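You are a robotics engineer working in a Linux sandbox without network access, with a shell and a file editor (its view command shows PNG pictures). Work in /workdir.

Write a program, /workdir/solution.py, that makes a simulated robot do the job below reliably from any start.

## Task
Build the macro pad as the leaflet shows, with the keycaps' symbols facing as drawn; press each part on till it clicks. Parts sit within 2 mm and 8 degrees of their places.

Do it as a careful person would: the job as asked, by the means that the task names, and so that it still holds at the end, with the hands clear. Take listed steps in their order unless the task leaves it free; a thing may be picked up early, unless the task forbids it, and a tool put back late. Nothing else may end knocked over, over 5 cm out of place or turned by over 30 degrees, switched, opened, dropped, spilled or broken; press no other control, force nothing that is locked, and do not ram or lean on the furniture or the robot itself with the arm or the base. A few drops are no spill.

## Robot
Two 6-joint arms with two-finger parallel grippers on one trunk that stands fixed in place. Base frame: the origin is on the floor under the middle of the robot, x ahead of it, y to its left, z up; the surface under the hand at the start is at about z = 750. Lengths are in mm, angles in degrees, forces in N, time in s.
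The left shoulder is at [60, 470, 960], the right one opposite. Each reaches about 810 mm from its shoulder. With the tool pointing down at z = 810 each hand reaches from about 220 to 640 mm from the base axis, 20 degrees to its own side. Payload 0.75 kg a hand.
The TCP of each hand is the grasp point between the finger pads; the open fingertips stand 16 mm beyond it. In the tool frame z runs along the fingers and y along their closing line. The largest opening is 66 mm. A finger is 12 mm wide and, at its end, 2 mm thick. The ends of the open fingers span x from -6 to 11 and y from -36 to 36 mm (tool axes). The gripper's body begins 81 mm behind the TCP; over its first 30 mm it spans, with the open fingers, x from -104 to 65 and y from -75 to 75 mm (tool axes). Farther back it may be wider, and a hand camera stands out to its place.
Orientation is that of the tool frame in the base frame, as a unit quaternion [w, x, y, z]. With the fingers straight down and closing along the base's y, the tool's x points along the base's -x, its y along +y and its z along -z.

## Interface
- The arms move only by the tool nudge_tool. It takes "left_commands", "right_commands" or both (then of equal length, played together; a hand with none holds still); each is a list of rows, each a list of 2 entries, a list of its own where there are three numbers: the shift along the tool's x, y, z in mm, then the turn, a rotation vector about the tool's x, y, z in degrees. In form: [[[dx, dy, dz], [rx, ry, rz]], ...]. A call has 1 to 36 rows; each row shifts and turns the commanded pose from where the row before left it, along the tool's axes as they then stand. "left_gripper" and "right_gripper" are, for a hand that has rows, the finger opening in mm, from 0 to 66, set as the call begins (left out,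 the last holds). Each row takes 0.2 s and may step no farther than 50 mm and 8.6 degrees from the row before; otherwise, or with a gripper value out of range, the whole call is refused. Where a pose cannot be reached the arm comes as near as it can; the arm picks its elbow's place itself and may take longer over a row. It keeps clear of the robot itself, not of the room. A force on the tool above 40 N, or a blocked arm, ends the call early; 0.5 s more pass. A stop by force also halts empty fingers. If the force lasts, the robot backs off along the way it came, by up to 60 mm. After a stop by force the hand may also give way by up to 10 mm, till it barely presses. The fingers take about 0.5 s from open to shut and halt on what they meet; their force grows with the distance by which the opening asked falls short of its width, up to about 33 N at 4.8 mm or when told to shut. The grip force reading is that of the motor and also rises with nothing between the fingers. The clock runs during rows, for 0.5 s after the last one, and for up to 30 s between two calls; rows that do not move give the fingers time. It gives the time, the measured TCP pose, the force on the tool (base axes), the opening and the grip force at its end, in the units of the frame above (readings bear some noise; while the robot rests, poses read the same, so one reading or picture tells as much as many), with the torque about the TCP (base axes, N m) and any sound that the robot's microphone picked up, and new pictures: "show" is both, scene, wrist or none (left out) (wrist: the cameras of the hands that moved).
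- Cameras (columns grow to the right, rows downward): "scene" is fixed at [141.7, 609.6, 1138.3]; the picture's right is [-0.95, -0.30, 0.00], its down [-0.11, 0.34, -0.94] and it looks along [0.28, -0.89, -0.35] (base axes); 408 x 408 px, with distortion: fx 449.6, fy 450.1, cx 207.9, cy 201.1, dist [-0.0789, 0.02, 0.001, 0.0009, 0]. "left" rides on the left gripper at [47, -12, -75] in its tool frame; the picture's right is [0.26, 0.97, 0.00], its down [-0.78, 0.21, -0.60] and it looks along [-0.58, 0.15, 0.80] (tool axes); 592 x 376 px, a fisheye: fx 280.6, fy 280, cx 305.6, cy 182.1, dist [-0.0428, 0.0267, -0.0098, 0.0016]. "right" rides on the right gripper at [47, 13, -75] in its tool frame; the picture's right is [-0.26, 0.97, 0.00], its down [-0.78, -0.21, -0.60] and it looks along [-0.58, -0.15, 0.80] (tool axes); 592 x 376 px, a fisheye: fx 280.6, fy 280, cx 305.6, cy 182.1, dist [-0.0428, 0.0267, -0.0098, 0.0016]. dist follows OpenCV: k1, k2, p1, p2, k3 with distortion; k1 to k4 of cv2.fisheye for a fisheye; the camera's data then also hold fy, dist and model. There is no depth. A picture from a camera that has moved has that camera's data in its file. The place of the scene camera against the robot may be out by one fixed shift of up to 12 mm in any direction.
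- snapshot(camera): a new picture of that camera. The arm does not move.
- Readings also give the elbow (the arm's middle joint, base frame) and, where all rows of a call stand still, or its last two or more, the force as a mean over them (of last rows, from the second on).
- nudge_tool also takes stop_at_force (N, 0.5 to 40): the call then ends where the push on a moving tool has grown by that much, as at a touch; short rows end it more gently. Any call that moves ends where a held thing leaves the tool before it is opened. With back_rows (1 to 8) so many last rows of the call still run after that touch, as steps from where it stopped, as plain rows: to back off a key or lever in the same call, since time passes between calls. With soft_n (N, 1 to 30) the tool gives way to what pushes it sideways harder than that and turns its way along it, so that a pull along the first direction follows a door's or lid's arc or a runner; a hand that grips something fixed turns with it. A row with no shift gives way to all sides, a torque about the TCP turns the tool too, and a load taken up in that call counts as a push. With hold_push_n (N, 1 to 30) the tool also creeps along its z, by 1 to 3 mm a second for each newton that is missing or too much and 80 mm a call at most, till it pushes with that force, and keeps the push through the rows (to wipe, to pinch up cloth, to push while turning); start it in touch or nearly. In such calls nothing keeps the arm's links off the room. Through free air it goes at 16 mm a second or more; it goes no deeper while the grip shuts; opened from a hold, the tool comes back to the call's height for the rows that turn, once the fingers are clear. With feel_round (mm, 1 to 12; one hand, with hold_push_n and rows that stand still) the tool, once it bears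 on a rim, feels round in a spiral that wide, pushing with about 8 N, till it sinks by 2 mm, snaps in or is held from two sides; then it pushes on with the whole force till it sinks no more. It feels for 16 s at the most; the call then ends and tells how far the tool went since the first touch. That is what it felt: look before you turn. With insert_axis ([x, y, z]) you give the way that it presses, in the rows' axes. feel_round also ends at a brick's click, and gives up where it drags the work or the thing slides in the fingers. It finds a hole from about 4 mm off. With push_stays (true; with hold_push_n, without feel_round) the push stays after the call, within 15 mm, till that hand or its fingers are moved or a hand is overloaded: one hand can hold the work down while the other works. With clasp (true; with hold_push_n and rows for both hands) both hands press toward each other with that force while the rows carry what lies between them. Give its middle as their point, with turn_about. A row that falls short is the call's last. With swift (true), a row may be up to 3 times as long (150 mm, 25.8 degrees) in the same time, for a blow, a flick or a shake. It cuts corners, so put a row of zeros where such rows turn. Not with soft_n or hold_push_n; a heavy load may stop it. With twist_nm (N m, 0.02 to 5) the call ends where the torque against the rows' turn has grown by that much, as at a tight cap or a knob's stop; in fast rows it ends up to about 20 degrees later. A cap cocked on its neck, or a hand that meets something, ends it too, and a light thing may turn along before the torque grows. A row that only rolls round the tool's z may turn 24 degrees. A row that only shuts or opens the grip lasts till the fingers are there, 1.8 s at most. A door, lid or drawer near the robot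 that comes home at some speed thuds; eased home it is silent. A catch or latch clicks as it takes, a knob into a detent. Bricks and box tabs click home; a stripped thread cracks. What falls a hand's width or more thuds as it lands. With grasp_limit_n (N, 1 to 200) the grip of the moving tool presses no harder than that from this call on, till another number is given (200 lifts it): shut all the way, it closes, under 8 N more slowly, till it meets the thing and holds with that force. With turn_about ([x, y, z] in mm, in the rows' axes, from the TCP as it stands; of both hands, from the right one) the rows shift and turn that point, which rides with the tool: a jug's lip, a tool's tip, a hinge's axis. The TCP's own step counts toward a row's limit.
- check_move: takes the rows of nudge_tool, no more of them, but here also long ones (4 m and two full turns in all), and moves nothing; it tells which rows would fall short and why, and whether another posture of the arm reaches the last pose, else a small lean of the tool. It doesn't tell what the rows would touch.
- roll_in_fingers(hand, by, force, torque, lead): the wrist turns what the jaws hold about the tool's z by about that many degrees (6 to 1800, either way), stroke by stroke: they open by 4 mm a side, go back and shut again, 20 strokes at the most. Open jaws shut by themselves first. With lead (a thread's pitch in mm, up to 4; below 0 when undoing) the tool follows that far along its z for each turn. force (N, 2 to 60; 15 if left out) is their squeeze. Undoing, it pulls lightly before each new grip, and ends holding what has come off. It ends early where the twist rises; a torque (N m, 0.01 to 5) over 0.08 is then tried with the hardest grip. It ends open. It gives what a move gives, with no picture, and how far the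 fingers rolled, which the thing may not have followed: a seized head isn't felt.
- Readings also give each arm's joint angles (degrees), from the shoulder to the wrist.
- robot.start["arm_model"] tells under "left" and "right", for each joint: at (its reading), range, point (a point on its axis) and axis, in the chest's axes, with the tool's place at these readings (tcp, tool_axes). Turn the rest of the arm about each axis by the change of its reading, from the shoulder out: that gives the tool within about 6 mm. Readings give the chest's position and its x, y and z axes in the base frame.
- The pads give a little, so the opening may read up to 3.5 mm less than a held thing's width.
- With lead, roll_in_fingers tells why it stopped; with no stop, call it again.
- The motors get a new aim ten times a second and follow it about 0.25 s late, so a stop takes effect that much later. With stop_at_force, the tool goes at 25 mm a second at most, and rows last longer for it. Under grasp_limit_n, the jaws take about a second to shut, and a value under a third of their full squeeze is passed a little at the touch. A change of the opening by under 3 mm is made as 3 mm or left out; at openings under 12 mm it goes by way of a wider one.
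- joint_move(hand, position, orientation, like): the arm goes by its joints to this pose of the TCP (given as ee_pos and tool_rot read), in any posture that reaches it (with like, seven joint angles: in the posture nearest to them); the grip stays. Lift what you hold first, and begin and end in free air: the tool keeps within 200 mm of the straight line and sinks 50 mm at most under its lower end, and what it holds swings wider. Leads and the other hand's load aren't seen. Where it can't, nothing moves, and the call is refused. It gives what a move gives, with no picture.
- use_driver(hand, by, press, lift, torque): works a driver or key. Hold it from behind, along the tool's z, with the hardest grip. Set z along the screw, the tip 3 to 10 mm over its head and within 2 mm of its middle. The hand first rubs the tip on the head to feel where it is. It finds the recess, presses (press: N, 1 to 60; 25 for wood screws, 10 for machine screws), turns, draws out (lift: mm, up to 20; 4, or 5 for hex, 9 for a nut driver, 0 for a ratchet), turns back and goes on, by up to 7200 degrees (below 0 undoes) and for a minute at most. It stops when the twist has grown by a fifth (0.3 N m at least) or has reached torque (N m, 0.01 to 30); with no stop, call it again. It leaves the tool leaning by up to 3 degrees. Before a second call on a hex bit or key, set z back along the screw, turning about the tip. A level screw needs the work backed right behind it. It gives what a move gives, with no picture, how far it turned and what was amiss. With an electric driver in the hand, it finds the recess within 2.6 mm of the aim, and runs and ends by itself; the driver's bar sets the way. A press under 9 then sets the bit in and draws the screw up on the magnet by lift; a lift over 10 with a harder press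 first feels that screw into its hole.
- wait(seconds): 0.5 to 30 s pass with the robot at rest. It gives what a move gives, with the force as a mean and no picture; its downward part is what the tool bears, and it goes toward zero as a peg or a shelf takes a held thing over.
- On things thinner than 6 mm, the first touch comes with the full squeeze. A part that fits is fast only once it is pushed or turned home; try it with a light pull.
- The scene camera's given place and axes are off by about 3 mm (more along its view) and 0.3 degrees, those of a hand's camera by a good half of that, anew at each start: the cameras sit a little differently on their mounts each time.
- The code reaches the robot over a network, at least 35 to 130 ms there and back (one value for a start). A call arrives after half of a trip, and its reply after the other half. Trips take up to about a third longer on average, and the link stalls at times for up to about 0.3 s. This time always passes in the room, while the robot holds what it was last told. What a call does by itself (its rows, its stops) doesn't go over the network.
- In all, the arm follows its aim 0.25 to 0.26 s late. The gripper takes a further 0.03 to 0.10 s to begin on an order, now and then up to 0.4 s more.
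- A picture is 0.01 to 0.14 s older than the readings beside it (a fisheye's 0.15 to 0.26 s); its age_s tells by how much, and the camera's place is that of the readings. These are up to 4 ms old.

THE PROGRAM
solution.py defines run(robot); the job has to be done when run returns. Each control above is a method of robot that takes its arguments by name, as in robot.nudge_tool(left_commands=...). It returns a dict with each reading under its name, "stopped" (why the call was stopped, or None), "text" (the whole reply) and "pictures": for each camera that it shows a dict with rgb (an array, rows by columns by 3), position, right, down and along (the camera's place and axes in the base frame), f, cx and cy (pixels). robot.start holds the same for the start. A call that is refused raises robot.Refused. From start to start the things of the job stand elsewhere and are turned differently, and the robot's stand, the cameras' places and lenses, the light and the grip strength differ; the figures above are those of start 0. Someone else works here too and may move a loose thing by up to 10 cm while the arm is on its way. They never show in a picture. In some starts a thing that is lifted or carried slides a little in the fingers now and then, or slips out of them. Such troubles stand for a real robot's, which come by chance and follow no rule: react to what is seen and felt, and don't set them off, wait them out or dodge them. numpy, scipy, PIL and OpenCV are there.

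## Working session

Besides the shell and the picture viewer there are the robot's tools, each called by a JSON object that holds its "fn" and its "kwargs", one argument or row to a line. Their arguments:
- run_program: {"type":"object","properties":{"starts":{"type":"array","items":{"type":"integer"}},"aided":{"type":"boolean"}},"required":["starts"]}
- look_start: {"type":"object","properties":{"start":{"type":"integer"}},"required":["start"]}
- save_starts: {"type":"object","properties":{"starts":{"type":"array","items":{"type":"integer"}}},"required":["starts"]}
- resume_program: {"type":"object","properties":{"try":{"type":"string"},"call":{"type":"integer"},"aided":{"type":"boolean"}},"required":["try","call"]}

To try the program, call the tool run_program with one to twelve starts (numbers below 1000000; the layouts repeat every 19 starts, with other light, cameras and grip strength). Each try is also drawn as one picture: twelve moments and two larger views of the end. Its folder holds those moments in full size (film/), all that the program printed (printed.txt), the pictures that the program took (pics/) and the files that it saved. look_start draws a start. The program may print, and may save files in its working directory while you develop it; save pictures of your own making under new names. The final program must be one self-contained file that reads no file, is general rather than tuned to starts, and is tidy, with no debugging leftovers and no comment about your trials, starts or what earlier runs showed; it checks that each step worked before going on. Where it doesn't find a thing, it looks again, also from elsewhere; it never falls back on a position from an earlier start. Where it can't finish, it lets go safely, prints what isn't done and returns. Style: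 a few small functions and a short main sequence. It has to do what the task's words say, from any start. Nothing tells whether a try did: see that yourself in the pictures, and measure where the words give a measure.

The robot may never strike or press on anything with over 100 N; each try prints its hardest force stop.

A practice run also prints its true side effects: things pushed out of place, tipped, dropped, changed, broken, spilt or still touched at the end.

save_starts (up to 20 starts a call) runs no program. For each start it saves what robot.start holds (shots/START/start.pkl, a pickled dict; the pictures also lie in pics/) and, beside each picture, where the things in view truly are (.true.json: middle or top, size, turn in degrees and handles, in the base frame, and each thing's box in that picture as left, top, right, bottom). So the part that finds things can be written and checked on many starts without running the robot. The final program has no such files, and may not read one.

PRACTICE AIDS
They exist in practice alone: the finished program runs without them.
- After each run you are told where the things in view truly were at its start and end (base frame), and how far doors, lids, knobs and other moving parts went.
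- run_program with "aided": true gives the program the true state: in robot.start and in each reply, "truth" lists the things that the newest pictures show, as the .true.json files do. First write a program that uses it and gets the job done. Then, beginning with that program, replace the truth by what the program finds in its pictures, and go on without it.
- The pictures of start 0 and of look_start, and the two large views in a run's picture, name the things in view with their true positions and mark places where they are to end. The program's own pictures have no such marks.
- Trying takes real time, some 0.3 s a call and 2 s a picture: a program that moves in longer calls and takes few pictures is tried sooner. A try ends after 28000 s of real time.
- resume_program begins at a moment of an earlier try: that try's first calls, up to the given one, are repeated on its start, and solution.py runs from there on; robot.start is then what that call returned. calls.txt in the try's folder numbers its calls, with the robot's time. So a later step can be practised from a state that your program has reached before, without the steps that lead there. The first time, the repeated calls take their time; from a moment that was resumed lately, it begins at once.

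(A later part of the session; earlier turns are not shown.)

```bash
cd /workdir && sed -n 520,1130p main.py
```

```text
        if window.shape[:2] != (size, size):
            return 0, at
        scores = cv2.matchTemplate(window, self.sketch(at, uv.round() - half, 2 * half + 1), cv2.TM_CCORR)
        _, score, _, best = cv2.minMaxLoc(scores)
        pixels = self.view.project(middle + np.eye(3)[:2]) - uv
        shift = np.linalg.solve(pixels.T, np.subtract(best, play))
        return score / (scale ** 2 * self.kind.shape.area / 4), shifted(at, np.r_[shift, 0])

    def poses(self, place, floors):
        """The poses in which the part may rest near this place, with their scores, the best first."""
        return sorted((self.slide(resting(self.kind, rot(yaw * UP) @ rot([0, tilt, 0]), place, floor), 15)
                       for floor, tilt, yaw in itertools.product(floors, self.kind.tilts, range(0, 360, 20))),
                      key=lambda t: -t[0])

    def locate(self, place, floors):
        """The part near this place, in the pose that suits its colours and edges best, and that score."""
        found, lean = [], .1 if self.kind is DISPLAY else 6
        for _, at in self.poses(place, floors)[:24]:
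            part = Thing(self.kind, at)
            match, move = self.view.align([part], self.covers, pose(part.middle), (3, 3, .7, lean, lean, 8))
            found.append(((2 * self.slide(move @ at, 0)[0] + match) / 3, Thing(self.kind, move @ at)))
        return max(found, key=lambda f: f[0])

    def spots(self, board, pad, slid, cell=2):
        """Places on and beside the board where a patch of the part's colour and size stands out, the best first."""
        grid = np.mgrid[-145:130 - min(int(slid[0]), 0):cell, -290:291:cell, 8:9].transpose(1, 2, 3, 0)[:, :, 0]
        places = apply(board.at, grid)
        places[pad.aside(places) < 0] += PAD_HEIGHT * UP
        uv = (self.view.project(places) + self.BORDER).astype(np.float32)
        alike = cv2.remap(self.gains[..., 0].clip(0), uv, None, cv2.INTER_LINEAR)
        alike *= self.view.shows(places.reshape(-1, 3), self.view.blockers).reshape(alike.shape)
        size = np.median(self.kind.shape.size) / cell
        score = cv2.GaussianBlur(alike, (0, 0), size / 4) - cv2.GaussianBlur(alike, (0, 0), size)
        score[(np.abs(grid[..., 0]) > 115) | (np.abs(grid[..., 1]) > RAIL_Y - 12)] /= 3
        peaks = (score == cv2.dilate(score, np.ones((9, 9)))) & (score > .02)
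        return places[peaks][np.argsort(-score[peaks])]


def resting(kind, axes, place, floor):
    """The pose of a part with these axes that has its middle over the place and touches the floor."""
    return pose(np.r_[(place - axes @ kind.shape.middle)[:2], floor - (kind.corners @ axes[2]).min()], axes)


# ------------------------------------------------------------------------------------- hands

TABLE = 750                 # about
EASY, FARTHEST = 575, 588   # level distance from shoulder to wrist
ARM, SHOULDER_HEIGHT = 606, 960
GENTLE, FIRM = 15, 200      # limits of the grip, N
PRESS = 33                  # the hardest push, N
SAG, DRIFT = 1.5, 1.2       # how far the wrist gives, and the tool strays outward, as it pushes
CLEAR = 90                  # height of the TCP over the mat at which a hand may travel
PUT_TILTS = (36, 30, 20, 10, 0, -10, -20, -30, -40)     # of the tool that sets a part down
TOPPLES = 48                # a part that is let go of at a greater tilt falls on its side


class Hand:
    """One arm. It knows the pose it was told (aim) and how far it truly is from its reading (error)."""

    def __init__(self, robot, side):
        self.robot, self.side, self.reply = robot, side, robot.start
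        self.way = 1 if side == 'left' else -1
        self.shoulder = np.array([60, 470 * self.way])
        self.aim, self.error = self.read(), np.zeros(6)
        self.tracks = []                    # pairs of a true pose and its reading
        self.mount, self.mount_match = None, 0
        self.load, self.hold = None, None   # the part that it holds, and its pose in the tool frame
        self.lean, self.clicked = None, False

    def reading(self, name):
        return self.reply[f'{self.side}_{name}']

    def read(self):
        return pose(self.reading('ee_pos'), Rotation.from_quat(np.roll(self.reading('tool_rot'), -1)).as_matrix())

    def true(self):
        return nudged(self.read(), self.error)

    def as_read(self, tool):
        return pose(tool[:3, 3] - self.error[:3], rot(self.error[3:]).T @ tool[:3, :3])

    def slant(self, tilt=30, swing=0):
        """Tool axes with the jaws across the key rows, the wrist out to its side and the camera upright."""
        return rot(self.way * swing * UP) @ rot([-self.way * tilt, 0, 0]) @ rot(self.way * 90 * UP) @ DOWN

    def outward(self):
        way = self.read()[:2, 3] - self.shoulder
        return np.r_[way / norm(way), 0]

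    def leans(self, kind):
        """The tool's axes, against the pad, with which it may fit a part of this kind."""
        return [self.slant()] if kind.symmetry else [self.slant(32, swing) for swing in (0, 20)]

    def stretch(self, tool, shifts=0):
        return norm(apply(tool, WRIST)[:2] + shifts - self.shoulder, axis=-1)

    def drawn_in(self, tool, limit):
        """This pose, moved toward the shoulder if the arm would stretch beyond the limit."""
        inward = np.r_[self.shoulder - apply(tool, WRIST)[:2], 0]
        return shifted(tool, inward * max(1 - limit / norm(inward), 0))

    def roll(self, tool):
        """The angle of the arm's last joint in this pose, counted about the upward direction."""
        reach = apply(tool, WRIST) - [*self.shoulder, SHOULDER_HEIGHT]
        slope = np.tan(np.arccos(min(norm(reach) / ARM, 1)))
        hinge = np.cross(reach - slope * norm(reach) * UP, tool[:3, 2])
        return -np.degrees(np.arctan2(hinge @ tool[:3, 0], hinge @ tool[:3, 1]))

    def effort(self, tool):
        """A cost that grows steeply toward the ends of the arm's reach."""
        stretch = self.stretch(tool)
        return stretch / 10 + 5 * max(stretch - EASY + 5, 0) + 5 * max(abs(self.roll(tool)) - 155, 0)

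    def reaches(self, tools, floor):
        """Whether the arm can travel to each of these poses in turn and go down to it."""
        aim, way = self.aim, [nudged(self.aim, self.error)]
        for tool in tools:
            way += self.route(way[-1], tool, floor) + [tool]
        rows = self.rows([self.drawn_in(self.as_read(tool), ARM - 9) for tool in way])
        self.aim = aim
        return 'short' not in self.robot.check_move(**{self.side + '_commands': rows})['text']

    def rows(self, aims):
        """The rows that lead through these aims, rounded as the robot rounds them."""
        rows = []
        for aim in aims:
            step = gap(inv(self.aim) @ aim)
            step = np.r_[step[:3].round(1), step[3:].round(2) * (norm(step[3:]) > .05)]
            rows.append([step[:3].tolist(), step[3:].tolist()])
            self.aim = self.aim @ twist(step)
        return rows

    def path(self, goals, stride):
        aims = [self.aim]
        for goal in goals:
            start, way = aims[-1], gap(goal, aims[-1])
            way[3:] *= norm(way[3:]) > .8   # a small turn shakes the wrist more than it helps
            count = int(np.ceil(max(norm(way[:3]) / stride, norm(way[3:]) / 7, 1)))
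            aims += [nudged(start, way * (k + 1) / count) for k in range(count)]
        return aims[1:]

    def go(self, *tools, stride=30, opening=None):
        aims = [self.drawn_in(aim, ARM - 9) for aim in self.path(map(self.as_read, tools), stride)]
        self.follow(aims + aims[-1:], opening)

    def follow(self, aims, opening=None):
        for k in range(0, len(aims), 36):
            play({self: aims[k:k + 36]}, opening)

    def shift(self, by, stride=4):
        self.follow(self.path([shifted(self.aim, by)], stride))

    def grip(self, opening, force=FIRM):
        aim = self.aim
        if play({self: [aim] * 3}, opening, grasp_limit_n=force)['stopped']:   # as when the part jumps in the jaws
            self.follow(self.path([aim] * 3, 10))

    def beside(self, by):
        """The aim that lies this far from where the arm has got to."""
        return pose(self.read()[:3, 3] + by, self.aim[:3, :3])

    def relax(self):
        """Ends a push, after which the aim is not known, by aiming at where the arm is."""
        self.aim = self.read()
        self.take(self.robot.joint_move(hand=self.side, position=self.reading('ee_pos'),
                                        orientation=self.reading('tool_rot'), like=self.reading('joint angles')))

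    def take(self, reply):
        self.reply = reply
        self.clicked |= 'snap' in reply['text']
        if reply['stopped']:
            self.aim = self.read()

    def rise(self, to):
        """Takes up the slack of the joints and goes straight up till the TCP is truly about that high."""
        short = to - self.true()[2, 3]
        if short > 6:
            taut = self.beside(2.5 * self.outward() + 4.5 * UP)
            self.follow(self.path([taut, shifted(taut, 6 * UP), shifted(taut, short * UP)], 8))
        for _ in range(3):
            short = to - self.true()[2, 3]
            if short > 6:
                self.shift(short * UP, 8)

    def route(self, start, end, floor):
        """A way over everything on the board to a pose above the end. A large turn is made with
        the tool upright, and the way round that the last joint allows."""
        start, end = (shifted(M, max(floor + CLEAR - M[2, 3], 0) * UP) for M in (start, end))
        rolls = np.linspace(self.roll(start), self.roll(end), 4)
        if norm(gap(end, start)[3:]) < 50 and np.ptp(rolls) < 120:
            return [start, end]
        x, y, z = (start + end)[:3, 3] / 2
        middle = self.drawn_in(pose([max(x, 340), y, z], DOWN), EASY)
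        return [start] + [middle @ upright(0, self.roll(middle) - roll) for roll in rolls] + [end]

    def travel(self, tool, floor, opening=None):
        self.rise(floor + CLEAR - 10)
        if self.tracks:
            end = self.route(tool, tool, floor)[-1]
            self.error = gap(*min(self.tracks, key=lambda track: distance(track[0], end)))
        self.go(*self.route(nudged(self.aim, self.error), tool, floor), opening=opening)

    def park(self, floor):
        tool = pose([330, 340 * self.way, floor + 190], self.slant())
        if norm(gap(self.true(), tool)[:3]) > 50:
            self.travel(tool, floor)

    def within(self, miss, tolerance):
        """Whether a miss is small enough across the jaws, along them and in height."""
        across = self.aim[:3, 1]
        return (np.abs(miss @ np.transpose([across, np.cross(across, UP), UP])) < tolerance).all()

    def settle(self, point, goal, tolerance):
        """Brings a point of the tool to the goal in small steps, against the joints' friction.
        Where it bears on something just before, it takes that for the goal's height."""
        before = None
        for _ in range(22):
            over = max(apply(self.true(), point)[2] - goal[2], 0)
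            lag = (self.read() - self.aim)[:3, 3]
            slack = 10 + np.clip(500 - self.stretch(self.aim), 0, 140) / 35     # a folded arm trails farther
            bears = (lag[2] > 11 + over / 3 or lag[2] > 4 and norm(lag[:2]) > slack + over / 3
                     or norm(self.reading('contact_force')) > 26)
            if bears and over > 8 or norm(lag[:2]) > 18:
                raise Trouble('something is in the way of the hand')
            if bears:
                self.error[2] -= over + 1
                self.shift(2 * self.outward() + 3 * UP)
            miss = goal - apply(self.true(), point)
            if self.within(miss, tolerance):
                break
            if miss[2] < -2.5 or norm(miss[:2]) > 4:
                step, before = (miss + min(norm(miss[:2]), over) * UP) * [.7, .7, .6], None
            else:
                change = 0 if before is None else miss - before
                step, before = np.clip(.5 * miss + .7 * change, -.6, .6), miss
            self.shift(step)

    def feel_in(self):
        """Goes down with what it holds, feels round with it till it sinks in, and pushes it on."""
        self.grip(0)
        if self.reading('opening') < 7:
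            raise Trouble(f'the {self.load.kind.name} has slipped out')
        down = (-(UP + .12 * self.outward()) @ self.aim[:3, :3]).tolist()
        if not play({self: [self.aim] * 3}, hold_push_n=self.load.kind.push, feel_round=3, insert_axis=down)['stopped']:
            self.relax()

    def press(self):
        """Pushes down harder and harder till something clicks. The soft arm would push outward too,
        so it aims inward and gives way to the force from the side."""
        for _ in range(14):
            force = np.array(self.reading('contact_force'))
            if self.clicked or force[2] > PRESS:
                break
            step = force * [.2, .2, 0] - 6 * (UP + .4 * self.outward())
            limit = float(min(PRESS + 4 - force[2], 40))
            if play({self: self.path([shifted(self.aim, step)], 4)}, stop_at_force=limit)['stopped']:
                break
        self.relax()

    def photograph(self):
        picture = play({self: [self.aim]}, show='wrist')['pictures'][self.side]
        if self.mount_match < .9 and not self.load and self.reading('opening') > 20:
            self.calibrate(picture)
        tool, half = self.true(), self.reading('opening') / 2
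        blockers = [Thing(finger, tool @ pose([0, way * half, 0]), .5) for way, finger in FINGERS]
        if self.load:
            blockers.append(Thing(self.load.kind, tool @ self.hold, 1.5))
        return View(picture, tool @ self.mount, blockers)

    def calibrate(self, picture):
        """Finds where the camera sits on the hand from where it sees the fingers."""
        axes = Rotation.from_matrix(np.transpose([picture[k] for k in ('right', 'down', 'along')]))
        given = inv(self.read()) @ pose(picture['position'], axes.as_matrix())
        lines = FINGER_LINES + [0, self.reading('opening') / 2, 0]
        lines = np.vstack([lines, lines * [1, -1, 1]])
        jaws = Thing(Kind('jaws', Shape(lines, lines, False)), np.eye(4))
        match, move = View(picture, given).align([jaws], [], pose(given[:3, 3]), [1.5] * 3 + [.12] * 3, WIDE)
        if match >= self.mount_match:
            self.mount, self.mount_match = inv(move) @ given, match

    def correct(self, view, move):
        """Takes into account that the hand and its view are truly off by this move."""
        true = move @ self.true()
        self.error = gap(true, self.read())
        self.tracks = [t for t in self.tracks if distance(t[0], true) > 25] + [(true, self.read())]
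        carry([view] + view.blockers, move)

    def check_hold(self, view):
        """Measures how the part lies between the fingers, and gives how well that matches. Of the
        large parts a tilt hardly shows from above, so they count as level while that fits."""
        kind, tool = self.load.kind, self.true()
< truncated lines 292-308 >
...     options[hand.side + '_commands'] = hand.rows(aims)
        if opening is not None:
            options[hand.side + '_gripper'] = float(opening)
    reply = hand.robot.nudge_tool(**options)
    for hand in plans:
        hand.take(reply)
    if 'out of reach' in reply['text']:
        for hand in plans:
            hand.relax()
        if not touching:
            raise Trouble('a pose was out of reach')
    if reply['stopped'] and not touching:
        raise Trouble(f'a move was stopped ({reply["stopped"]})')
    return reply


# ---------------------------------------------------------------------------------- the kit

# Where a hand looks for the pad (x, y to its own side), and then, from the pad, for the rest.
PAD_VIEWS = [(400, 160), (450, 40), (340, 40), (450, 280), (300, 280)]
PART_VIEWS = [[(-10, 60), (-60, 160), (25, 160)], [(25, 220), (-60, 220), (-100, 40), (70, 60), (-20, 120)]]


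class Kit:
    """Where the board, the pad and the parts are, and what is done."""

    def __init__(self, robot):
        self.hands = [Hand(robot, 'right'), Hand(robot, 'left')]
        self.pad, self.board = Thing(PAD, pose((TABLE + 8 + PAD_HEIGHT) * UP)), None
        self.loose, self.fitted, self.steps = [], [], list(STEPS)
        self.home = None            # where the board was at first
        self.stands = None          # the parts that lay ready on stands, in the pad's frame
        self.known = []             # the loose parts that should still lie as they were measured
        self.tried = []             # the tool poses of earlier grasps

    @property
    def floor(self):
        return self.pad.place[2] - PAD_HEIGHT

    @property
    def slid(self):
        return (self.board.place - self.home) * [1, 1, 0]

    @property
    def built(self):
        return [self.pad] + self.fitted

    @property
    def things(self):
        return self.built + self.loose + ([self.board] if self.board else [])

    @property
    def holder(self):
        return next((hand for hand in self.hands if hand.load), None)

    def seat(self, kind, spot):
        return self.pad.at @ pose([*spot, kind.seat])

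    def missing(self):
        """The kinds of the parts that are still to be fitted and have not been found."""
        kinds = [kind for kind, _ in self.steps]
        for part in self.loose:
            kinds.remove(part.kind)
        return kinds

    def remove(self, part):
        """Notes that the part is taken. If it was on a stand, that shows where the stand now is from the pad."""
        self.loose.remove(part)
        at = inv(self.pad.at) @ part.at
        for stand in self.stands:
            if stand.kind is part.kind is DISPLAY and tilt_of(at) < 15 and norm(at[:3, 3] - stand.place) < 30:
                stand.at = at

    def crowding(self, tool, opening, but=None):
        """By how much a hand in this pose would come too near to anything."""
        points = hand_points(opening)
        margin, points = 1.2 + norm(points - TIP, axis=1) / 35, apply(tool, points)
        x, _, z = apply(inv(self.board.at), points + self.slid).T
        table, leaflet = z + 8, 125 + z / 2 - x
        room = np.min([table, leaflet] + [t.clearance(points) for t in self.things if t is not but], axis=0)
        return max((margin - room).max(), 0)

    def make_way(self, hand):
        for other in self.hands:
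            if other is not hand:
                other.park(self.floor)

    def visit(self, hand, tool, opening=None):
        """Takes one hand to a pose over the board, with the other one out of its way."""
        self.make_way(hand)
        hand.travel(tool, self.floor, None if hand.load else opening)

    def go_to_look(self, hand, place):
        """Takes the open hand to this place, or as near to it as the arm reaches."""
        self.visit(hand, hand.drawn_in(pose([max(place[0], 270), *place[1:]], hand.slant()), EASY), 55)

    def look_from(self, hand, place):
        self.go_to_look(hand, place)
        return hand.photograph()

    def search(self, view, kind, near):
        others = [t for t in self.loose + self.fitted if t in self.loose or t.kind is kind]
        return Search(view, kind, near.middle, self.board, self.pad, [t for t in others if t is not near])

    def register(self, hand, view, things, turn, rise=3, wide=False):
        """Corrects the hand's pose by these things in its picture, if they match. After a long way
        the hand may be farther off, so the search can be made wide."""
        frame = pose(apply(hand.true(), 30 * UP))
        offsets = [(6, 0), (0, 6), (6, 6), (6, -6), (11, 0), (0, 11)] @ np.eye(6)[:2] if wide else []
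        match, move = view.fit(things, view.blockers, frame, [4, 4, rise] + [turn] * 3, guesses(*offsets))
        if match > FAIR:
            hand.correct(view, inv(move))
        return match > FAIR

    def orient(self, hand):
        """A picture by which a hand in a new posture finds where it truly is."""
        view = hand.photograph()
        self.register(hand, view, self.built + self.loose, 1.5, wide=True)
        return view

    def measure(self, view, group):
        """The match and the move that bring a group of things onto the picture."""
        first = group[0]
        covers = view.blockers + [t for t in self.things if t not in group]
        ray = first.middle - view.at[:3, 3]
        rise = 1 if first.kind in (PAD, SWITCH) else .01
        if first.kind in KNOBS or first in self.loose and norm(ray[:2]) > -ray[2] / 2:
            rise = 4
        if tilt_of(first.at) > 15:
            at = self.search(view, first.kind, first).slide(first.at, 10)[1]
            starts = [gap(at, first.at), np.zeros(6)]
            return view.fit(group, covers, pose(first.middle), (3, 3, rise, 2, 2, 4), starts)
        starts = guesses(*3 * np.eye(6)[:2])
        if first.kind in [SWITCH] + KEYCAPS + KNOBS:
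            starts = [view.colour_offset(first, self.board), np.zeros(6)]
        return view.fit(group, covers, first.at, (3, 3, rise, .01, .01, 6), starts)

    def look(self, hand, group):
        """Measures where a group of things lies against the hand, if it is about where it was."""
        view, first = hand.photograph(), group[0]
        high = hand.true()[2, 3] > self.floor + 65
        if first is self.board:
            self.register(hand, view, self.things, 3, wide=True)
        else:   # one small part tells too little about the height
            self.register(hand, view, self.built + self.loose, .6, 1 if first is self.pad or high else .01, high)
        match, move = self.measure(view, group)
        if match < FAIR and first is self.pad and self.spot_pad(view):     # a push has dragged it along
            match, move = self.measure(view, group)
        if match < (FAIR if first is self.pad or high and first.kind is not DISPLAY else POOR):
            raise Trouble(f'the {first.kind.name} is not where it was')
        if match > FAIR:
            seen = apply(move, first.middle)
            way = seen - view.at[:3, 3]
            glare = first.kind in KNOBS and norm(way[:2]) < -way[2] / 2     # it changes a knob's size
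            level = pose((way / way[2] if glare else UP) * (first.middle - seen)[2])
            if not glare:
                hand.correct(view, level)
            carry(group, level @ move)
        return view

    def survey(self):
        """Finds the pad, the board and all parts that are still to be fitted."""
        pad = self.pad.at
        self.board, self.loose = None, []
        for hand in self.hands:
            hand.tracks = []
        self.find_pad()
        views = self.look_round()
        if self.home is None:
            self.home, self.known = self.board.place, self.loose
            self.stands = moved([t for t in self.loose if t.kind in (SWITCH, DISPLAY)], inv(self.pad.at))
        known = self.known + moved(self.known, self.pad.at @ inv(pad))
        strange = [t for t in self.loose if not any(self.same(t, k) for k in known)]
        self.loose = [t for t in self.loose if t not in strange]
        self.known = list(self.loose)
        for kind in self.missing():
            self.hunt(kind, [t.middle for t in strange if t.kind is kind] + self.suspects(kind, views))

    def look_round(self):
        """Finds the board and the upright parts on it, and gives the pictures."""
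        views, sightings, sure = [], [], False
        for places in PART_VIEWS:
            for hand, (x, y) in itertools.product(self.hands, places):
                first = not hand.tracks
                if first or places is PART_VIEWS[0] or not sure:
                    view = self.look_from(hand, apply(self.pad.at, [x, y * hand.way, 115]))
                    if self.anchor(hand, view) if first else self.register(hand, view, self.things, 1.5, wide=True):
                        views.append(view)
                        sightings += self.sight(view)
                        sure = self.choose(sightings)
                        self.square_up(views, [part for _, part in sightings])
        if not self.board or not all(hand.tracks for hand in self.hands):
            raise Trouble('the board was not found')
        return views

    def squared(self, part):
        """Of the poses in which the part is the same, the one that is turned least against the pad."""
        turn = yaw_of(inv(self.pad.at) @ part.at)
        return part.at @ upright(0, (wrapped(turn, part.kind.symmetry) if part.kind.symmetry else 0) - turn)

    def same(self, a, b):
        return a.kind is b.kind and (np.abs(gap(self.squared(a), self.squared(b))) < [6, 6, 6, 12, 12, 12]).all()

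    def hunt(self, kind, places):
        """Looks from above at these places for a part that has fallen or been moved."""
        found = []
        for place in places:
            if len(found) < 5 and all(f[0] < .75 and norm((place - f[2])[:2]) > 14 for f in found):
                found.append((*self.inspect(kind, place), place))
        if found:
            score, part, place = max(found, key=lambda f: f[0])
            if not self.accept(score, part):
                self.accept(*self.inspect(kind, place, max))

    def suspects(self, kind, views):
        """The places where such a part seems to lie, the likeliest first."""
        searches = [self.search(view, kind, Thing(kind, view.at)) for view in views]
        rough = [search.poses(place, self.floors(place))[0]
                 for search in searches for place in search.spots(self.board, self.pad, self.slid)[:4]]
        rough = [self.weigh(score, Thing(kind, at)) for score, at in rough]
        return [part.middle for score, part in sorted(rough, key=lambda r: -r[0]) if score > 0]

    def weigh(self, score, part):
        """A find beside the board counts for less. For the display it does not count: the table looks just like it."""
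        aside = self.board.aside(part.middle)
        return score * (aside < -16 if part.kind is DISPLAY else 1 if aside < 0 else .7), part

    def floors(self, place):
        """The heights on which something near this place may lie."""
        tops = [(self.floor - 8, -99)] + [(t.place[2] + t.kind.top, t.aside(place)) for t in [self.board] + self.built]
        lowest = max(z for z, aside in tops if aside < -8)
        return {round(z, 1) for z, aside in tops if aside < 8 and z >= lowest}

    def inspect(self, kind, place, which=min):
        """Looks at how a part lies near this place, with the nearer hand or the other. Gives a score and the part."""
        hand = which(self.hands, key=lambda h: h.stretch(pose(place, h.slant())))
        self.go_to_look(hand, place)
        search = self.search(self.orient(hand), kind, Thing(kind, pose(place)))
        return self.weigh(*search.locate(place, self.floors(place)))

    def accept(self, score, part):
        sure = score > (.45 if part.kind is DISPLAY else .6)
        if sure:
            self.loose.append(part)
            self.known.append(part)
        return sure

    def pad_in(self, view):
        """The pad's pose, if the picture shows it. A fit may lock on one hole off, so it starts from there too."""
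        rough = view.candidates(PAD, self.floor)[:10] + [self.pad]
        places = [t.at @ pose([0, y, 0]) for t in rough for y in (0, PITCH, -PITCH)]
        return view.best_of(self.built, places, [], (10, 10, 10, 4, 4, 6), .68 if self.fitted else GOOD)

    def spot_pad(self, view):
        """Takes the pad to be where this picture shows it, if it does."""
        at = self.pad_in(view)
        if at is not None:
            carry(self.built, upright([*at[:2, 3], self.pad.place[2]], yaw_of(at)) @ inv(self.pad.at))
        return at is not None

    def find_pad(self):
        for (x, y), hand in itertools.product(PAD_VIEWS, self.hands):
            if self.spot_pad(self.look_from(hand, [x, y * hand.way, TABLE + 215])):
                return
        raise Trouble('the pad was not found')

    def anchor(self, hand, view):
        """Ties a hand whose error is not known yet to the pad, if that is in the picture."""
        at = self.pad_in(view)
        if at is not None:
            hand.correct(view, self.pad.at @ inv(at))
        return at is not None

    def find_board(self, view):
        """A rail alone leaves open where along it the board lies, so several places are tried."""
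        rough = [t for t in view.candidates(BOARD, self.floor)
                 if (np.abs(apply(inv(t.at), self.pad.place)[:2]) < [130, 200]).all()]
        places = [t.at @ pose([apply(inv(t.at), self.pad.place)[0] - x, 0, 0])
                  for t in rough[:3] for x in range(-40, 81, 20)]
        at = view.best_of(rough[:1], places, self.built, (10, 10, .01, .01, .01, 4), .92)
        return None if at is None else Thing(BOARD, at)

    def sight(self, view):
        """All in this picture that may be a part, each with its match."""
        self.board = self.board or self.find_board(view)
        sightings = []
        for kind in dict(self.steps if self.board else ()):
            for part in list(filter(self.on_mat, view.candidates(kind, self.floor, self.board)))[:30]:
                match, move = view.align([part], view.blockers + self.built, part.at, LEVEL, least=30)
                carry([part], move)
                if match > FAIR and view.shows(apply(part.at, kind.shape.solid), view.blockers).mean() > .9:
                    sightings.append((match, part))
        return sightings

    def choose(self, sightings):
        """Takes the best sightings for the parts, and tells whether all are found beyond doubt."""
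        self.loose, worst = [], 0
        for match, part in sorted(sightings, key=lambda s: -s[0]):
            if part.kind in self.missing() and all(norm(t.place - part.place) > 13 for t in self.loose):
                self.loose.append(part)
                worst = match
        return self.board and not self.missing() and (worst > .72 or not self.loose)

    def on_mat(self, part):
```

```bash
cd /workdir && sed -n 1130,1570p main.py
```

```text
    def on_mat(self, part):
        on_board, on_pad = (np.abs(apply(inv(t.at), part.place)[:2]) for t in (self.board, self.pad))
        return (on_board < [115, 238]).all() and (on_pad > [62, 80]).any()

    def square_up(self, views, parts):
        """Turns and shifts all that was found so that, on the whole, the hands are where they read."""
        true, read = np.array([t for hand in self.hands for t in hand.tracks])[..., :3, 3].swapaxes(0, 1)
        a, b = ((p - p.mean(0)) @ [1, 1j, 0] for p in (true, read))
        move = upright(read.mean(0), np.angle(np.vdot(a, b), deg=True)) @ pose(-true.mean(0))
        carry({*self.things, *parts, *views, *(b for view in views for b in view.blockers)}, move)
        for hand in self.hands:
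            hand.tracks = [(move @ true, read) for true, read in hand.tracks]
            hand.error = gap(*hand.tracks[-1]) if hand.tracks else hand.error


# ----------------------------------------------------------------------------------- the job

@dataclass(eq=False)
class Grasp:
    """A way to take a part."""
    hand: Hand
    part: Thing
    at: np.ndarray          # the part's pose, out of those in which it is the same
    tool: np.ndarray
    opening: float
    cost: float
    lean: np.ndarray = None     # the tool's axes at the seat; None if the part is only to be turned
    then: tuple = ()            # where the tool goes next


def tool_for(kind, at, lean):
    """The tool's pose that holds a part at this pose, with the lower corner of the tips just past its middle."""
    past = lean[:, 0] * [1, 1, 0]
    return at @ pose(kind.grip * UP + past / norm(past) - lean @ TIP, lean)


def fitting_grasps(kit, part, spot):
    """The ways to take the part so that it can be fitted."""
    kind = part.kind
    for hand in kit.hands:
        for lean, yaw in itertools.product(hand.leans(kind), range(0, 360, kind.symmetry or 30)):
            at = kit.squared(part) @ upright(0, yaw)
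            take, put = (tool_for(kind, M, lean) for M in (at, kit.seat(kind, spot)))
            if abs(take[2, 1]) < .26 and tilt_of(take) > 135 and max(map(hand.stretch, (take, put))) < FARTHEST:
                cost = max(map(hand.effort, (take, put))) + norm(gap(take, put)[3:]) / (2 if kind is SWITCH else 1)
                for room in (11, 7.5):
                    if kit.crowding(take, kind.width + room, part) < .5:
                        yield Grasp(hand, part, at, take, kind.width + room, cost - room, lean, (put,))
                        break


def turning_grasps(kit, part):
    """The ways to take the part anyhow. The best let the hand set it down the most upright."""
    kind, R = part.kind, part.at[:3, :3]
    lowest = apply(part.at, kind.corners)[:, 2].min()
    turn = wrapped(yaw_of(inv(part.at) @ kit.pad.at), kind.symmetry or 1)
    for hand, swing, tilt in itertools.product(kit.hands, range(0, 360, 15), (-42, -25, 0, 30)):
        axes = rot((swing + yaw_of(R[:, 1:])) * UP) @ hand.slant(tilt)
        tool = pose(part.middle - axes @ (BLADE[:2].mean(0) - 3 * UP), axes)
        tool = shifted(tool, max(lowest + 1.7 - apply(tool, BLADE[:2])[:, 2].min(), 0) * UP)
        across = np.abs(axes[:, 1] @ R)
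        skew = np.degrees(np.arccos(min(across[:2].max() if kind.symmetry else norm(across[:2]), 1)))
        left = min(off_rest(kind, hand.slant(t) @ axes.T @ R) for t in PUT_TILTS)
        cost = hand.effort(tool) + left + 2 * skew + abs(tilt) / 6 + abs(hand.roll(tool) + turn / 2) / 10
        width = np.ptp(kind.shape.solid @ R.T @ axes[:, 1])
        for room in (9, 5) if hand.stretch(tool) < FARTHEST and width < 55 else ():
            crowding = 30 * kit.crowding(tool, width + room, part) + 4 * kit.crowding(tool, width + room + 8, part)
            yield Grasp(hand, part, part.at, tool, width + room, cost + crowding - 2 * room)


def off_rest(kind, axes):
    """The cost of setting a part down with these axes. What would topple is better laid on its side."""
    tilt = tilt_of(axes)
    return abs(tilt - kind.tilts[0]) if tilt < TOPPLES else 60 + abs(tilt - 100) / 2


def best_grasp(kit, grasps):
    """The cheapest grasp that the arm can reach. One that was tried before counts as dearer."""
    def cost(grasp):
        return grasp.cost + 40 * sum(distance(grasp.tool, tool) < 20 for tool in kit.tried)

    for grasp in sorted(grasps, key=cost)[:60]:
        kit.make_way(grasp.hand)
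        if grasp.hand.reaches([grasp.tool, *grasp.then], kit.floor):
            return grasp


def pairs(kit):
    """The steps that are left, each with a loose part for it. Fallen parts come first."""
    parts = sorted(kit.loose, key=lambda part: (tilt_of(part.at) < 15 and kit.pad.aside(part.place) > 0,
                                                -norm(part.place - kit.pad.place)))
    for kind, spot in kit.steps:
        part = next((p for p in parts if p.kind is kind), None)
        if part:
            parts.remove(part)
            yield part, spot


def least_stretch(kit, part, spot, shifts):
    """How far an arm has to stretch for a part and its seat, for each of these shifts of the board."""
    free, crowded = [], []
    for hand in kit.hands:
        for lean in hand.leans(part.kind):
            take, put = (tool_for(part.kind, at, lean)
                         for at in (pose(part.place, kit.pad.at[:3, :3]), kit.seat(part.kind, spot)))
            palm = apply(take, PALM)
            near = (kit.pad.aside(palm[palm[:, 2] < kit.pad.place[2] + 26]) < 0).any()
            (crowded if near else free).append(np.maximum(hand.stretch(take, shifts), hand.stretch(put, shifts)))
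    return np.min(free or crowded, axis=0)


def bring_within_reach(kit):
    """Slides the board no farther than it takes for the arms to reach every part and its seat."""
    shifts = np.vstack([[0, 0], np.mgrid[-70:-9:5, -90:91:5].reshape(2, -1).T - kit.slid[:2]])
    worst = np.max([least_stretch(kit, part, spot, shifts) for part, spot in pairs(kit)], axis=0)
    best = np.argmin(norm(shifts, axis=1) + 10 * (worst - EASY).clip(0))
    if worst[0] > max(worst[best], EASY) + 7:
        slide_board(kit, np.r_[shifts[best], 0])


def holds_rail(hand):
    return abs(hand.reading('opening') - RAIL_WIDTH) < 4


def take_rail(kit, hand):
    """Grips a free stretch of the rail on the hand's side. Its height hardly shows in a picture,
    so for that the hand goes by its reading, and after a miss it goes lower."""
    def room(spot):
        return min([norm(t.place - apply(kit.board.at, spot)) - t.kind.shape.radius for t in kit.loose] + [40])

    def tool(height):
        return kit.board.at @ pose(spot + height * UP - DOWN @ TIP, DOWN)

    spot = max(([x, RAIL_Y * hand.way, 0] for x in range(-70, 11, 5)), key=room)
    hand.travel(tool(0), kit.floor, RAIL_WIDTH + 16)
    kit.look(hand, [kit.board])
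    hand.error[2] = 0
    hand.go(tool(25), stride=10)
    kit.register(hand, hand.photograph(), [kit.board], .6, .01, wide=True)
    for height in (5, -2):
        hand.settle(TIP, apply(tool(height), TIP), (1, 3, 1.5))
        hand.grip(0, GENTLE)
        if holds_rail(hand):
            return
        hand.grip(RAIL_WIDTH + 16)
    raise Trouble('a rail of the board was missed')


def drag(hands, by):
    """Moves the hands level and together, though they trail their aims. Gives how far they came."""
    def done():
        return ([hand.read()[:3, 3] for hand in hands] - starts) * [1, 1, 0]

    starts = np.array([hand.read()[:3, 3] for hand in hands])
    # An arm that pushes outward would also bear down and jam the board on the table, so it pulls up first.
    play({hand: [hand.beside(4 * (hand.outward() @ by) / norm(by) * UP)] * 2 for hand in hands})
    for hand in hands * 4:
        if hand.outward() @ by > 0 and hand.reading('contact_force')[2] > -4:
            hand.shift(2.5 * UP)
    for _ in range(5):
        count = int(norm(by - done(), axis=1).max() / 4)
        if count > 1:
            play({hand: [shifted(hand.aim, way * (k + 1) / count) for k in range(count)]
                  for hand, way in zip(hands, by - done())})
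    play({hand: [hand.beside(0)] * 2 for hand in hands})
    return done().mean(0)


def slide_board(kit, by):
    """Takes the board by both rails and slides it over the table."""
    try:
        for hand in kit.hands:
            take_rail(kit, hand)
        play({hand: [hand.aim] * 3 for hand in kit.hands}, 0, grasp_limit_n=FIRM)
        carry(kit.things, pose(drag(kit.hands, by)))
        if not all(map(holds_rail, kit.hands)):
            raise Trouble('a rail of the board has slipped out')
    finally:
        play({hand: [hand.aim] * 3 for hand in kit.hands}, RAIL_WIDTH + 16)
        for hand in kit.hands:
            hand.rise(kit.floor + CLEAR)


def close_in(kit, hand, part, hold, tolerance):
    """Brings the open fingers round the part, so that it has this pose in the tool frame."""
    hand.go(shifted(part.at @ inv(hold), 14 * UP), stride=10)
    for _ in range(4):
        kit.look(hand, [part])
        goal = apply(part.at @ inv(hold), TIP)
        if hand.within(goal - apply(hand.true(), TIP), 1.3 * tolerance):
            break
        hand.settle(TIP, goal, tolerance)


def pick(kit, grasp):
    """Takes a part, and checks by the opening that it sits right between the fingers."""
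    hand, part, kind = grasp.hand, grasp.part, grasp.part.kind
    part.at, hold = grasp.at, inv(grasp.tool) @ grasp.at
    kit.known = [t for t in kit.known if t is not part]
    kit.tried.append(grasp.tool)
    kit.visit(hand, grasp.tool, grasp.opening)
    if grasp.lean is not None and norm(gap(grasp.tool, grasp.then[0])[3:]) < 20:
        kit.look(hand, [part])
    else:
        kit.orient(hand)
        hand.go(shifted(grasp.tool, 32 * UP), stride=10)
        kit.look(hand, [part])
    for _ in range(3):
        close_in(kit, hand, part, hold, np.array([1, 1.5, 1] if grasp.lean is None else [.35, 1, .8]))
        hand.grip(0, GENTLE)
        wider = hand.reading('opening') - kind.width
        slack = 2.5 if kind is DISPLAY else .8      # a display that leans comes straight as it is lifted
        if hand.reading('opening') > 8 if grasp.lean is None else -.8 < wider < slack:
            kit.remove(part)
            hand.hold = inv(hand.true()) @ part.at
            hand.hold[1, 3] -= apply(hand.hold, kind.grip * UP)[1]
            hand.load, hand.lean, hand.clicked = part, grasp.lean, False
            return hand
        hand.grip(grasp.opening)
        hold = hold @ pose(-np.clip(1.5 * wider, -1, 2.5) * UP)
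    raise Trouble(f'the {kind.name} was not gripped')


def bring_over(kit, hand, spot):
    """Brings the held part just over its seat, looking at both on the way."""
    def tool(height):
        seat = kit.seat(kind, spot)
        askew = np.degrees(np.cross(hand.lean @ hand.hold[:3, 2], UP)) + [SAG * hand.way, 0, 0]
        axes = seat[:3, :3] @ rot(askew * max(1 - 2 / (norm(askew) + 1e-9), 0)) @ hand.lean
        return pose(seat[:3, 3] + (height + 2) * UP - DRIFT * hand.outward() - axes @ apply(hand.hold, 2 * UP), axes)

    def look():
        if hand.check_hold(kit.look(hand, kit.built)) < FAIR:
            hand.lean = None
            raise Trouble(f'the {kind.name} does not lie right in the fingers')

    kind = hand.load.kind
    kit.visit(hand, tool(0))
    look()
    hand.go(tool(kind.hover + 14), stride=10)
    for _ in range(4):
        look()
        foot = apply(hand.hold, 2 * UP)
        goal, tolerance = apply(tool(kind.hover), foot), np.array([.5, .5, 1.2])
        if hand.within(goal - apply(hand.true(), foot), 1.5 * tolerance):
            break
        hand.settle(foot, goal, tolerance)


def off_seat(kit, hand, spot):
    """Where the held part is from its seat."""
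    return apply(inv(kit.seat(hand.load.kind, spot)) @ hand.true() @ hand.hold, 2 * UP) - 2 * UP


def engaged(kit, hand, spot):
    """Whether the held part is seen to be in its hole or on its pin. A knob slides easily
    in the fingers, so it is looked for along its shaft."""
    view, kind = kit.look(hand, kit.built), hand.load.kind
    seat, match = kit.seat(kind, spot), 0
    if kind in KNOBS:
        match, move = view.fit([Thing(kind, seat)], view.fingers, seat, (.7, .7, 3, 1, 1, 2),
                               np.outer([3, 0, 6, 9, 12], np.eye(6)[2]))
    if match > .68:
        hand.hold = inv(hand.true()) @ move @ seat
    elif hand.check_hold(view) < FAIR:
        return False
    *aside, height = off_seat(kit, hand, spot)
    return norm(aside) < 2 and height < kind.entry and tilt_of(hand.true() @ hand.hold) < 10


def let_go(hand):
    hand.load = None
    hand.grip(min(hand.reading('opening') + 11, 66))


def press_top(kit, hand, spot):
    """Lets go of the part on its seat, and presses on its top with the shut fingers."""
    def top(over):
        return apply(kit.seat(kind, spot), (height + kind.top + over) * UP)

    kind, height = hand.load.kind, max(off_seat(kit, hand, spot)[2], 1)
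    let_go(hand)
    for _ in range(3):
        if not hand.clicked:
            hand.rise(top(10)[2] - (hand.true()[:3, :3] @ TIP)[2])
            hand.grip(0)
            kit.look(hand, kit.built)
            hand.settle(TIP, top(1), (1, 1, 1))
            hand.press()


def press_home(kit, hand, spot):
    """Sets the held part on its seat, presses it on till it clicks, and lets go of it."""
    kind = hand.load.kind
    bring_over(kit, hand, spot)
    hand.feel_in()
    if not hand.clicked and engaged(kit, hand, spot):
        if kind in KEYCAPS:
            hand.press()
        else:
            press_top(kit, hand, spot)
    if not hand.clicked:
        if kind in KEYCAPS + KNOBS:     # it may have tilted in the fingers
            hand.lean = None
        raise Trouble(f'the {kind.name} did not click')
    kit.fitted.append(Thing(kind, kit.seat(kind, spot)))
    kit.steps.pop(0)
    if hand.load:
        let_go(hand)
    hand.rise(kit.floor + CLEAR - 10)


def free_places(kit, kind):
    """Places on the mat with room round them, from which a hand can take a part to its seat, with their costs."""
    places = apply(kit.board.at, np.mgrid[-70:71:14, -200:201:16, 0:1].reshape(3, -1).T)
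    room = np.min([t.aside(places) for t in kit.built + kit.loose + moved(kit.stands, kit.pad.at)], axis=0)
    seat = kit.seat(*kit.steps[0])
    stretch = np.min([norm(places[:, :2] - hand.shoulder, axis=1).clip(hand.stretch(tool_for(kind, seat, hand.slant())))
                      for hand in kit.hands], axis=0)
    costs = 3 * (32 - room).clip(0) + (stretch - 540).clip(0) + (290 - places[:, 0]).clip(0)
    return zip(costs, places)


def resting_tools(kit, hand):
    """The tool poses that set the held part down, the best first: upright, turned right and clear of all else."""
    kind, options = hand.load.kind, []
    tilts = sorted(PUT_TILTS, key=lambda tilt: off_rest(kind, hand.slant(tilt) @ hand.hold[:3, :3]))[:2]
    places = sorted(free_places(kit, kind), key=lambda p: p[0] + norm(p[1] - hand.true()[:3, 3]) / 10)[:12]
    stands = [t for t in moved(kit.stands, kit.pad.at) if t.kind is kind is DISPLAY]
    for tilt, swing in itertools.product(tilts, range(-180, 180, 15)):
        axes = kit.pad.at[:3, :3] @ hand.slant(tilt, swing) @ hand.hold[:3, :3]
        turn = abs(wrapped(yaw_of(axes) - yaw_of(kit.pad.at), kind.symmetry or 1))
        if tilt_of(axes) > TOPPLES:     # it is best turned further if its top points to the hand's side
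            turn = abs(wrapped(yaw_of(axes[:, 2:]) - 90 * hand.way)) / 3
        elif kind is SWITCH:            # it comes to lie aslant, and is best taken if it leans toward the robot
            turn = abs(wrapped(yaw_of(-axes[:, 2:]) - 20 * hand.way)) / 4
        cost = off_rest(kind, axes) + turn + abs(swing) / 10
        for extra, place in [(0, stands[0].place)] if stands and tilt_of(axes) < TOPPLES else places:
            tool = resting(kind, axes, place, kit.floor) @ inv(hand.hold)
            options.append((cost + extra + hand.effort(tool), tool))
    options = sorted(options, key=lambda option: option[0])[:150]
    opening = hand.reading('opening') + 11
    return [tool for _, tool in sorted(options, key=lambda o: o[0] + 30 * kit.crowding(o[1], opening))]


def set_down(kit, hand):
    """Sets the held part down where it can be taken better, and looks at how it has come to lie."""
    kind, tools = hand.load.kind, resting_tools(kit, hand)
    kit.make_way(hand)
    tool = next((tool for tool in tools[:40:2] if hand.reaches([tool], kit.floor)), tools[0])
    kit.visit(hand, tool)
    kit.orient(hand)
    hand.go(shifted(tool, 14 * UP), stride=10)
    view = hand.photograph()
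    kit.register(hand, view, kit.built + kit.loose, .6, 1)
    hand.check_hold(view)
    lowest = min(apply(hand.hold, kind.corners), key=lambda corner: apply(hand.true(), corner)[2])
    hand.settle(lowest, np.r_[apply(tool, lowest)[:2], kit.floor - .5], (2, 2, .8))
    let_go(hand)
    kit.accept(*kit.inspect(kind, apply(tool @ hand.hold, kind.shape.middle)))


def take_next(kit):
    """Takes the next part so that it can be fitted, turning it over first if it lies wrong. Gives the hand."""
    kind = kit.steps[0][0]
    for _ in range(5):
        if not any(part.kind is kind for part in kit.loose):
            raise Trouble(f'the {kind.name} was not found')
        part, spot = next(pairs(kit))
        if kit.board.aside(part.middle) < 0:
            bring_within_reach(kit)
        grasp = best_grasp(kit, fitting_grasps(kit, part, spot)) or best_grasp(kit, turning_grasps(kit, part))
        if not grasp:
            raise Trouble(f'the {kind.name} is out of reach')
        hand = pick(kit, grasp)
        if hand.lean is not None:
            return hand
        set_down(kit, hand)
    raise Trouble(f'the {kind.name} could not be turned right')


def do_step(kit):
    press_home(kit, kit.holder or take_next(kit), kit.steps[0][1])


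def recover(kit, failures):
    """Finds everything anew, unless a part is still held. If that lies wrong or keeps failing, it is set down."""
    for hand in kit.hands:
        if hand.load:
            hand.grip(0, GENTLE)
        if hand.reading('finger_force') > 4 and not hand.load or hand.reading('opening') < 7:
            let_go(hand)
        hand.rise(kit.floor + CLEAR - 10)
    if not kit.holder:
        kit.survey()
    elif failures % 3 == 0 or kit.holder.lean is None:
        set_down(kit, kit.holder)


def persist(kit, action, tries):
    """Does the action, looking round anew after each mishap. Tells whether it got done."""
    for failures in range(tries):
        try:
            if failures:
                recover(kit, failures)
            action(kit)
            return True
        except (Trouble, kit.hands[0].robot.Refused) as trouble:
            print('Trouble:', trouble)
    return False


def slide_back(kit):
    if not kit.board:
        raise Trouble('the board was not found')
    if norm(kit.slid) > 25:
        slide_board(kit, -kit.slid - [4, 0, 0])


def clear_hands(kit):
    for hand in kit.hands:
        if hand.load:
            set_down(kit, hand)
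        hand.park(kit.floor)


def run(robot):
    kit = Kit(robot)
    if persist(kit, Kit.survey, 3):
        while kit.steps and persist(kit, do_step, 9):
            pass
        persist(kit, clear_hands, 2)
        if not persist(kit, slide_back, 5):
            print('The board is not back in its place.')
    persist(kit, clear_hands, 2)
    left = ', '.join(kind.name for kind, _ in kit.steps)
    print(f'Not fitted: {left}.' if left else 'The macro pad is built.')
```

```bash
cd /workdir && cat lg.py | head -60; ls runs | tail -60; grep -l "hunt\|inspect" runs/04[56]*/dev.txt | head -30
```

```text
from dv import *
import sys
def load(run): return pickle.load(open(f'runs/{run}/log.pkl','rb'))
def pic(o): p=dict(o['pic']);p['rgb']=cv2.imdecode(p['rgb'],1) if p['rgb'].ndim<3 else p['rgb'];return p
def view(o,after=True):
    a=o.get('after') if after and o.get('after') else o
    X=nudged(o['read'],a['error']);B=fingers(X,o['opening'])
    W=[Thing(KINDS[n],at) for n,at in a['things']]
    if o['load']: B.append(Thing(KINDS[o['load']],X@o.get('hold2',o['hold']),1.5))
    return View(pic(o),X@o['mount'],B),W,X
def raw(v,centre,size,sc): return draw(v,[],[],centre,size,sc)
if __name__=='__main__':
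    L=load(sys.argv[1]);mode=sys.argv[2];ims=[]
    for i in map(int,sys.argv[3:]):
        v,W,X=view(L[i]);held=v.blockers[4:]
        if mode=='full': ims.append(text(draw(v,W+held,v.blockers[:4],sc=1.2),str(i)))
        elif mode=='raw': ims.append(text(draw(v,[],[],sc=1.2),str(i)))
        elif mode=='tip': ims.append(text(draw(v,W+held,v.blockers[:4],apply(X,[3,0,16]),55,3),str(i)))
        elif mode=='tipraw': ims.append(text(draw(v,[],[],apply(X,[3,0,16]),55,3),str(i)))
    sheet(ims,min(len(ims),2 if mode in('full','raw') else 4))
043_start5008
043_start5009
043_start5016
043_start5023
043_start5027
044_start1021
044_start1024
044_start2021
044_start2024
044_start2027
044_start3021
044_start4024
044_start5008
045_start107
045_start108
045_start109
045_start110
045_start111
045_start112
045_start113
045_start114
045_start115
045_start116
045_start117
045_start118
046_start119
046_start120
046_start121
046_start122
046_start123
046_start124
046_start125
046_start126
046_start127
046_start128
046_start129
046_start130
047_start134
047_start135
047_start136
047_start137
047_start143
047_start146
047_start148
047_start165
048_start200
048_start201
048_start202
048_start203
048_start204
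048_start205
048_start206
048_start207
048_start208
048_start209
048_start210
048_start211
049_start208
049_start210
050_start200
```

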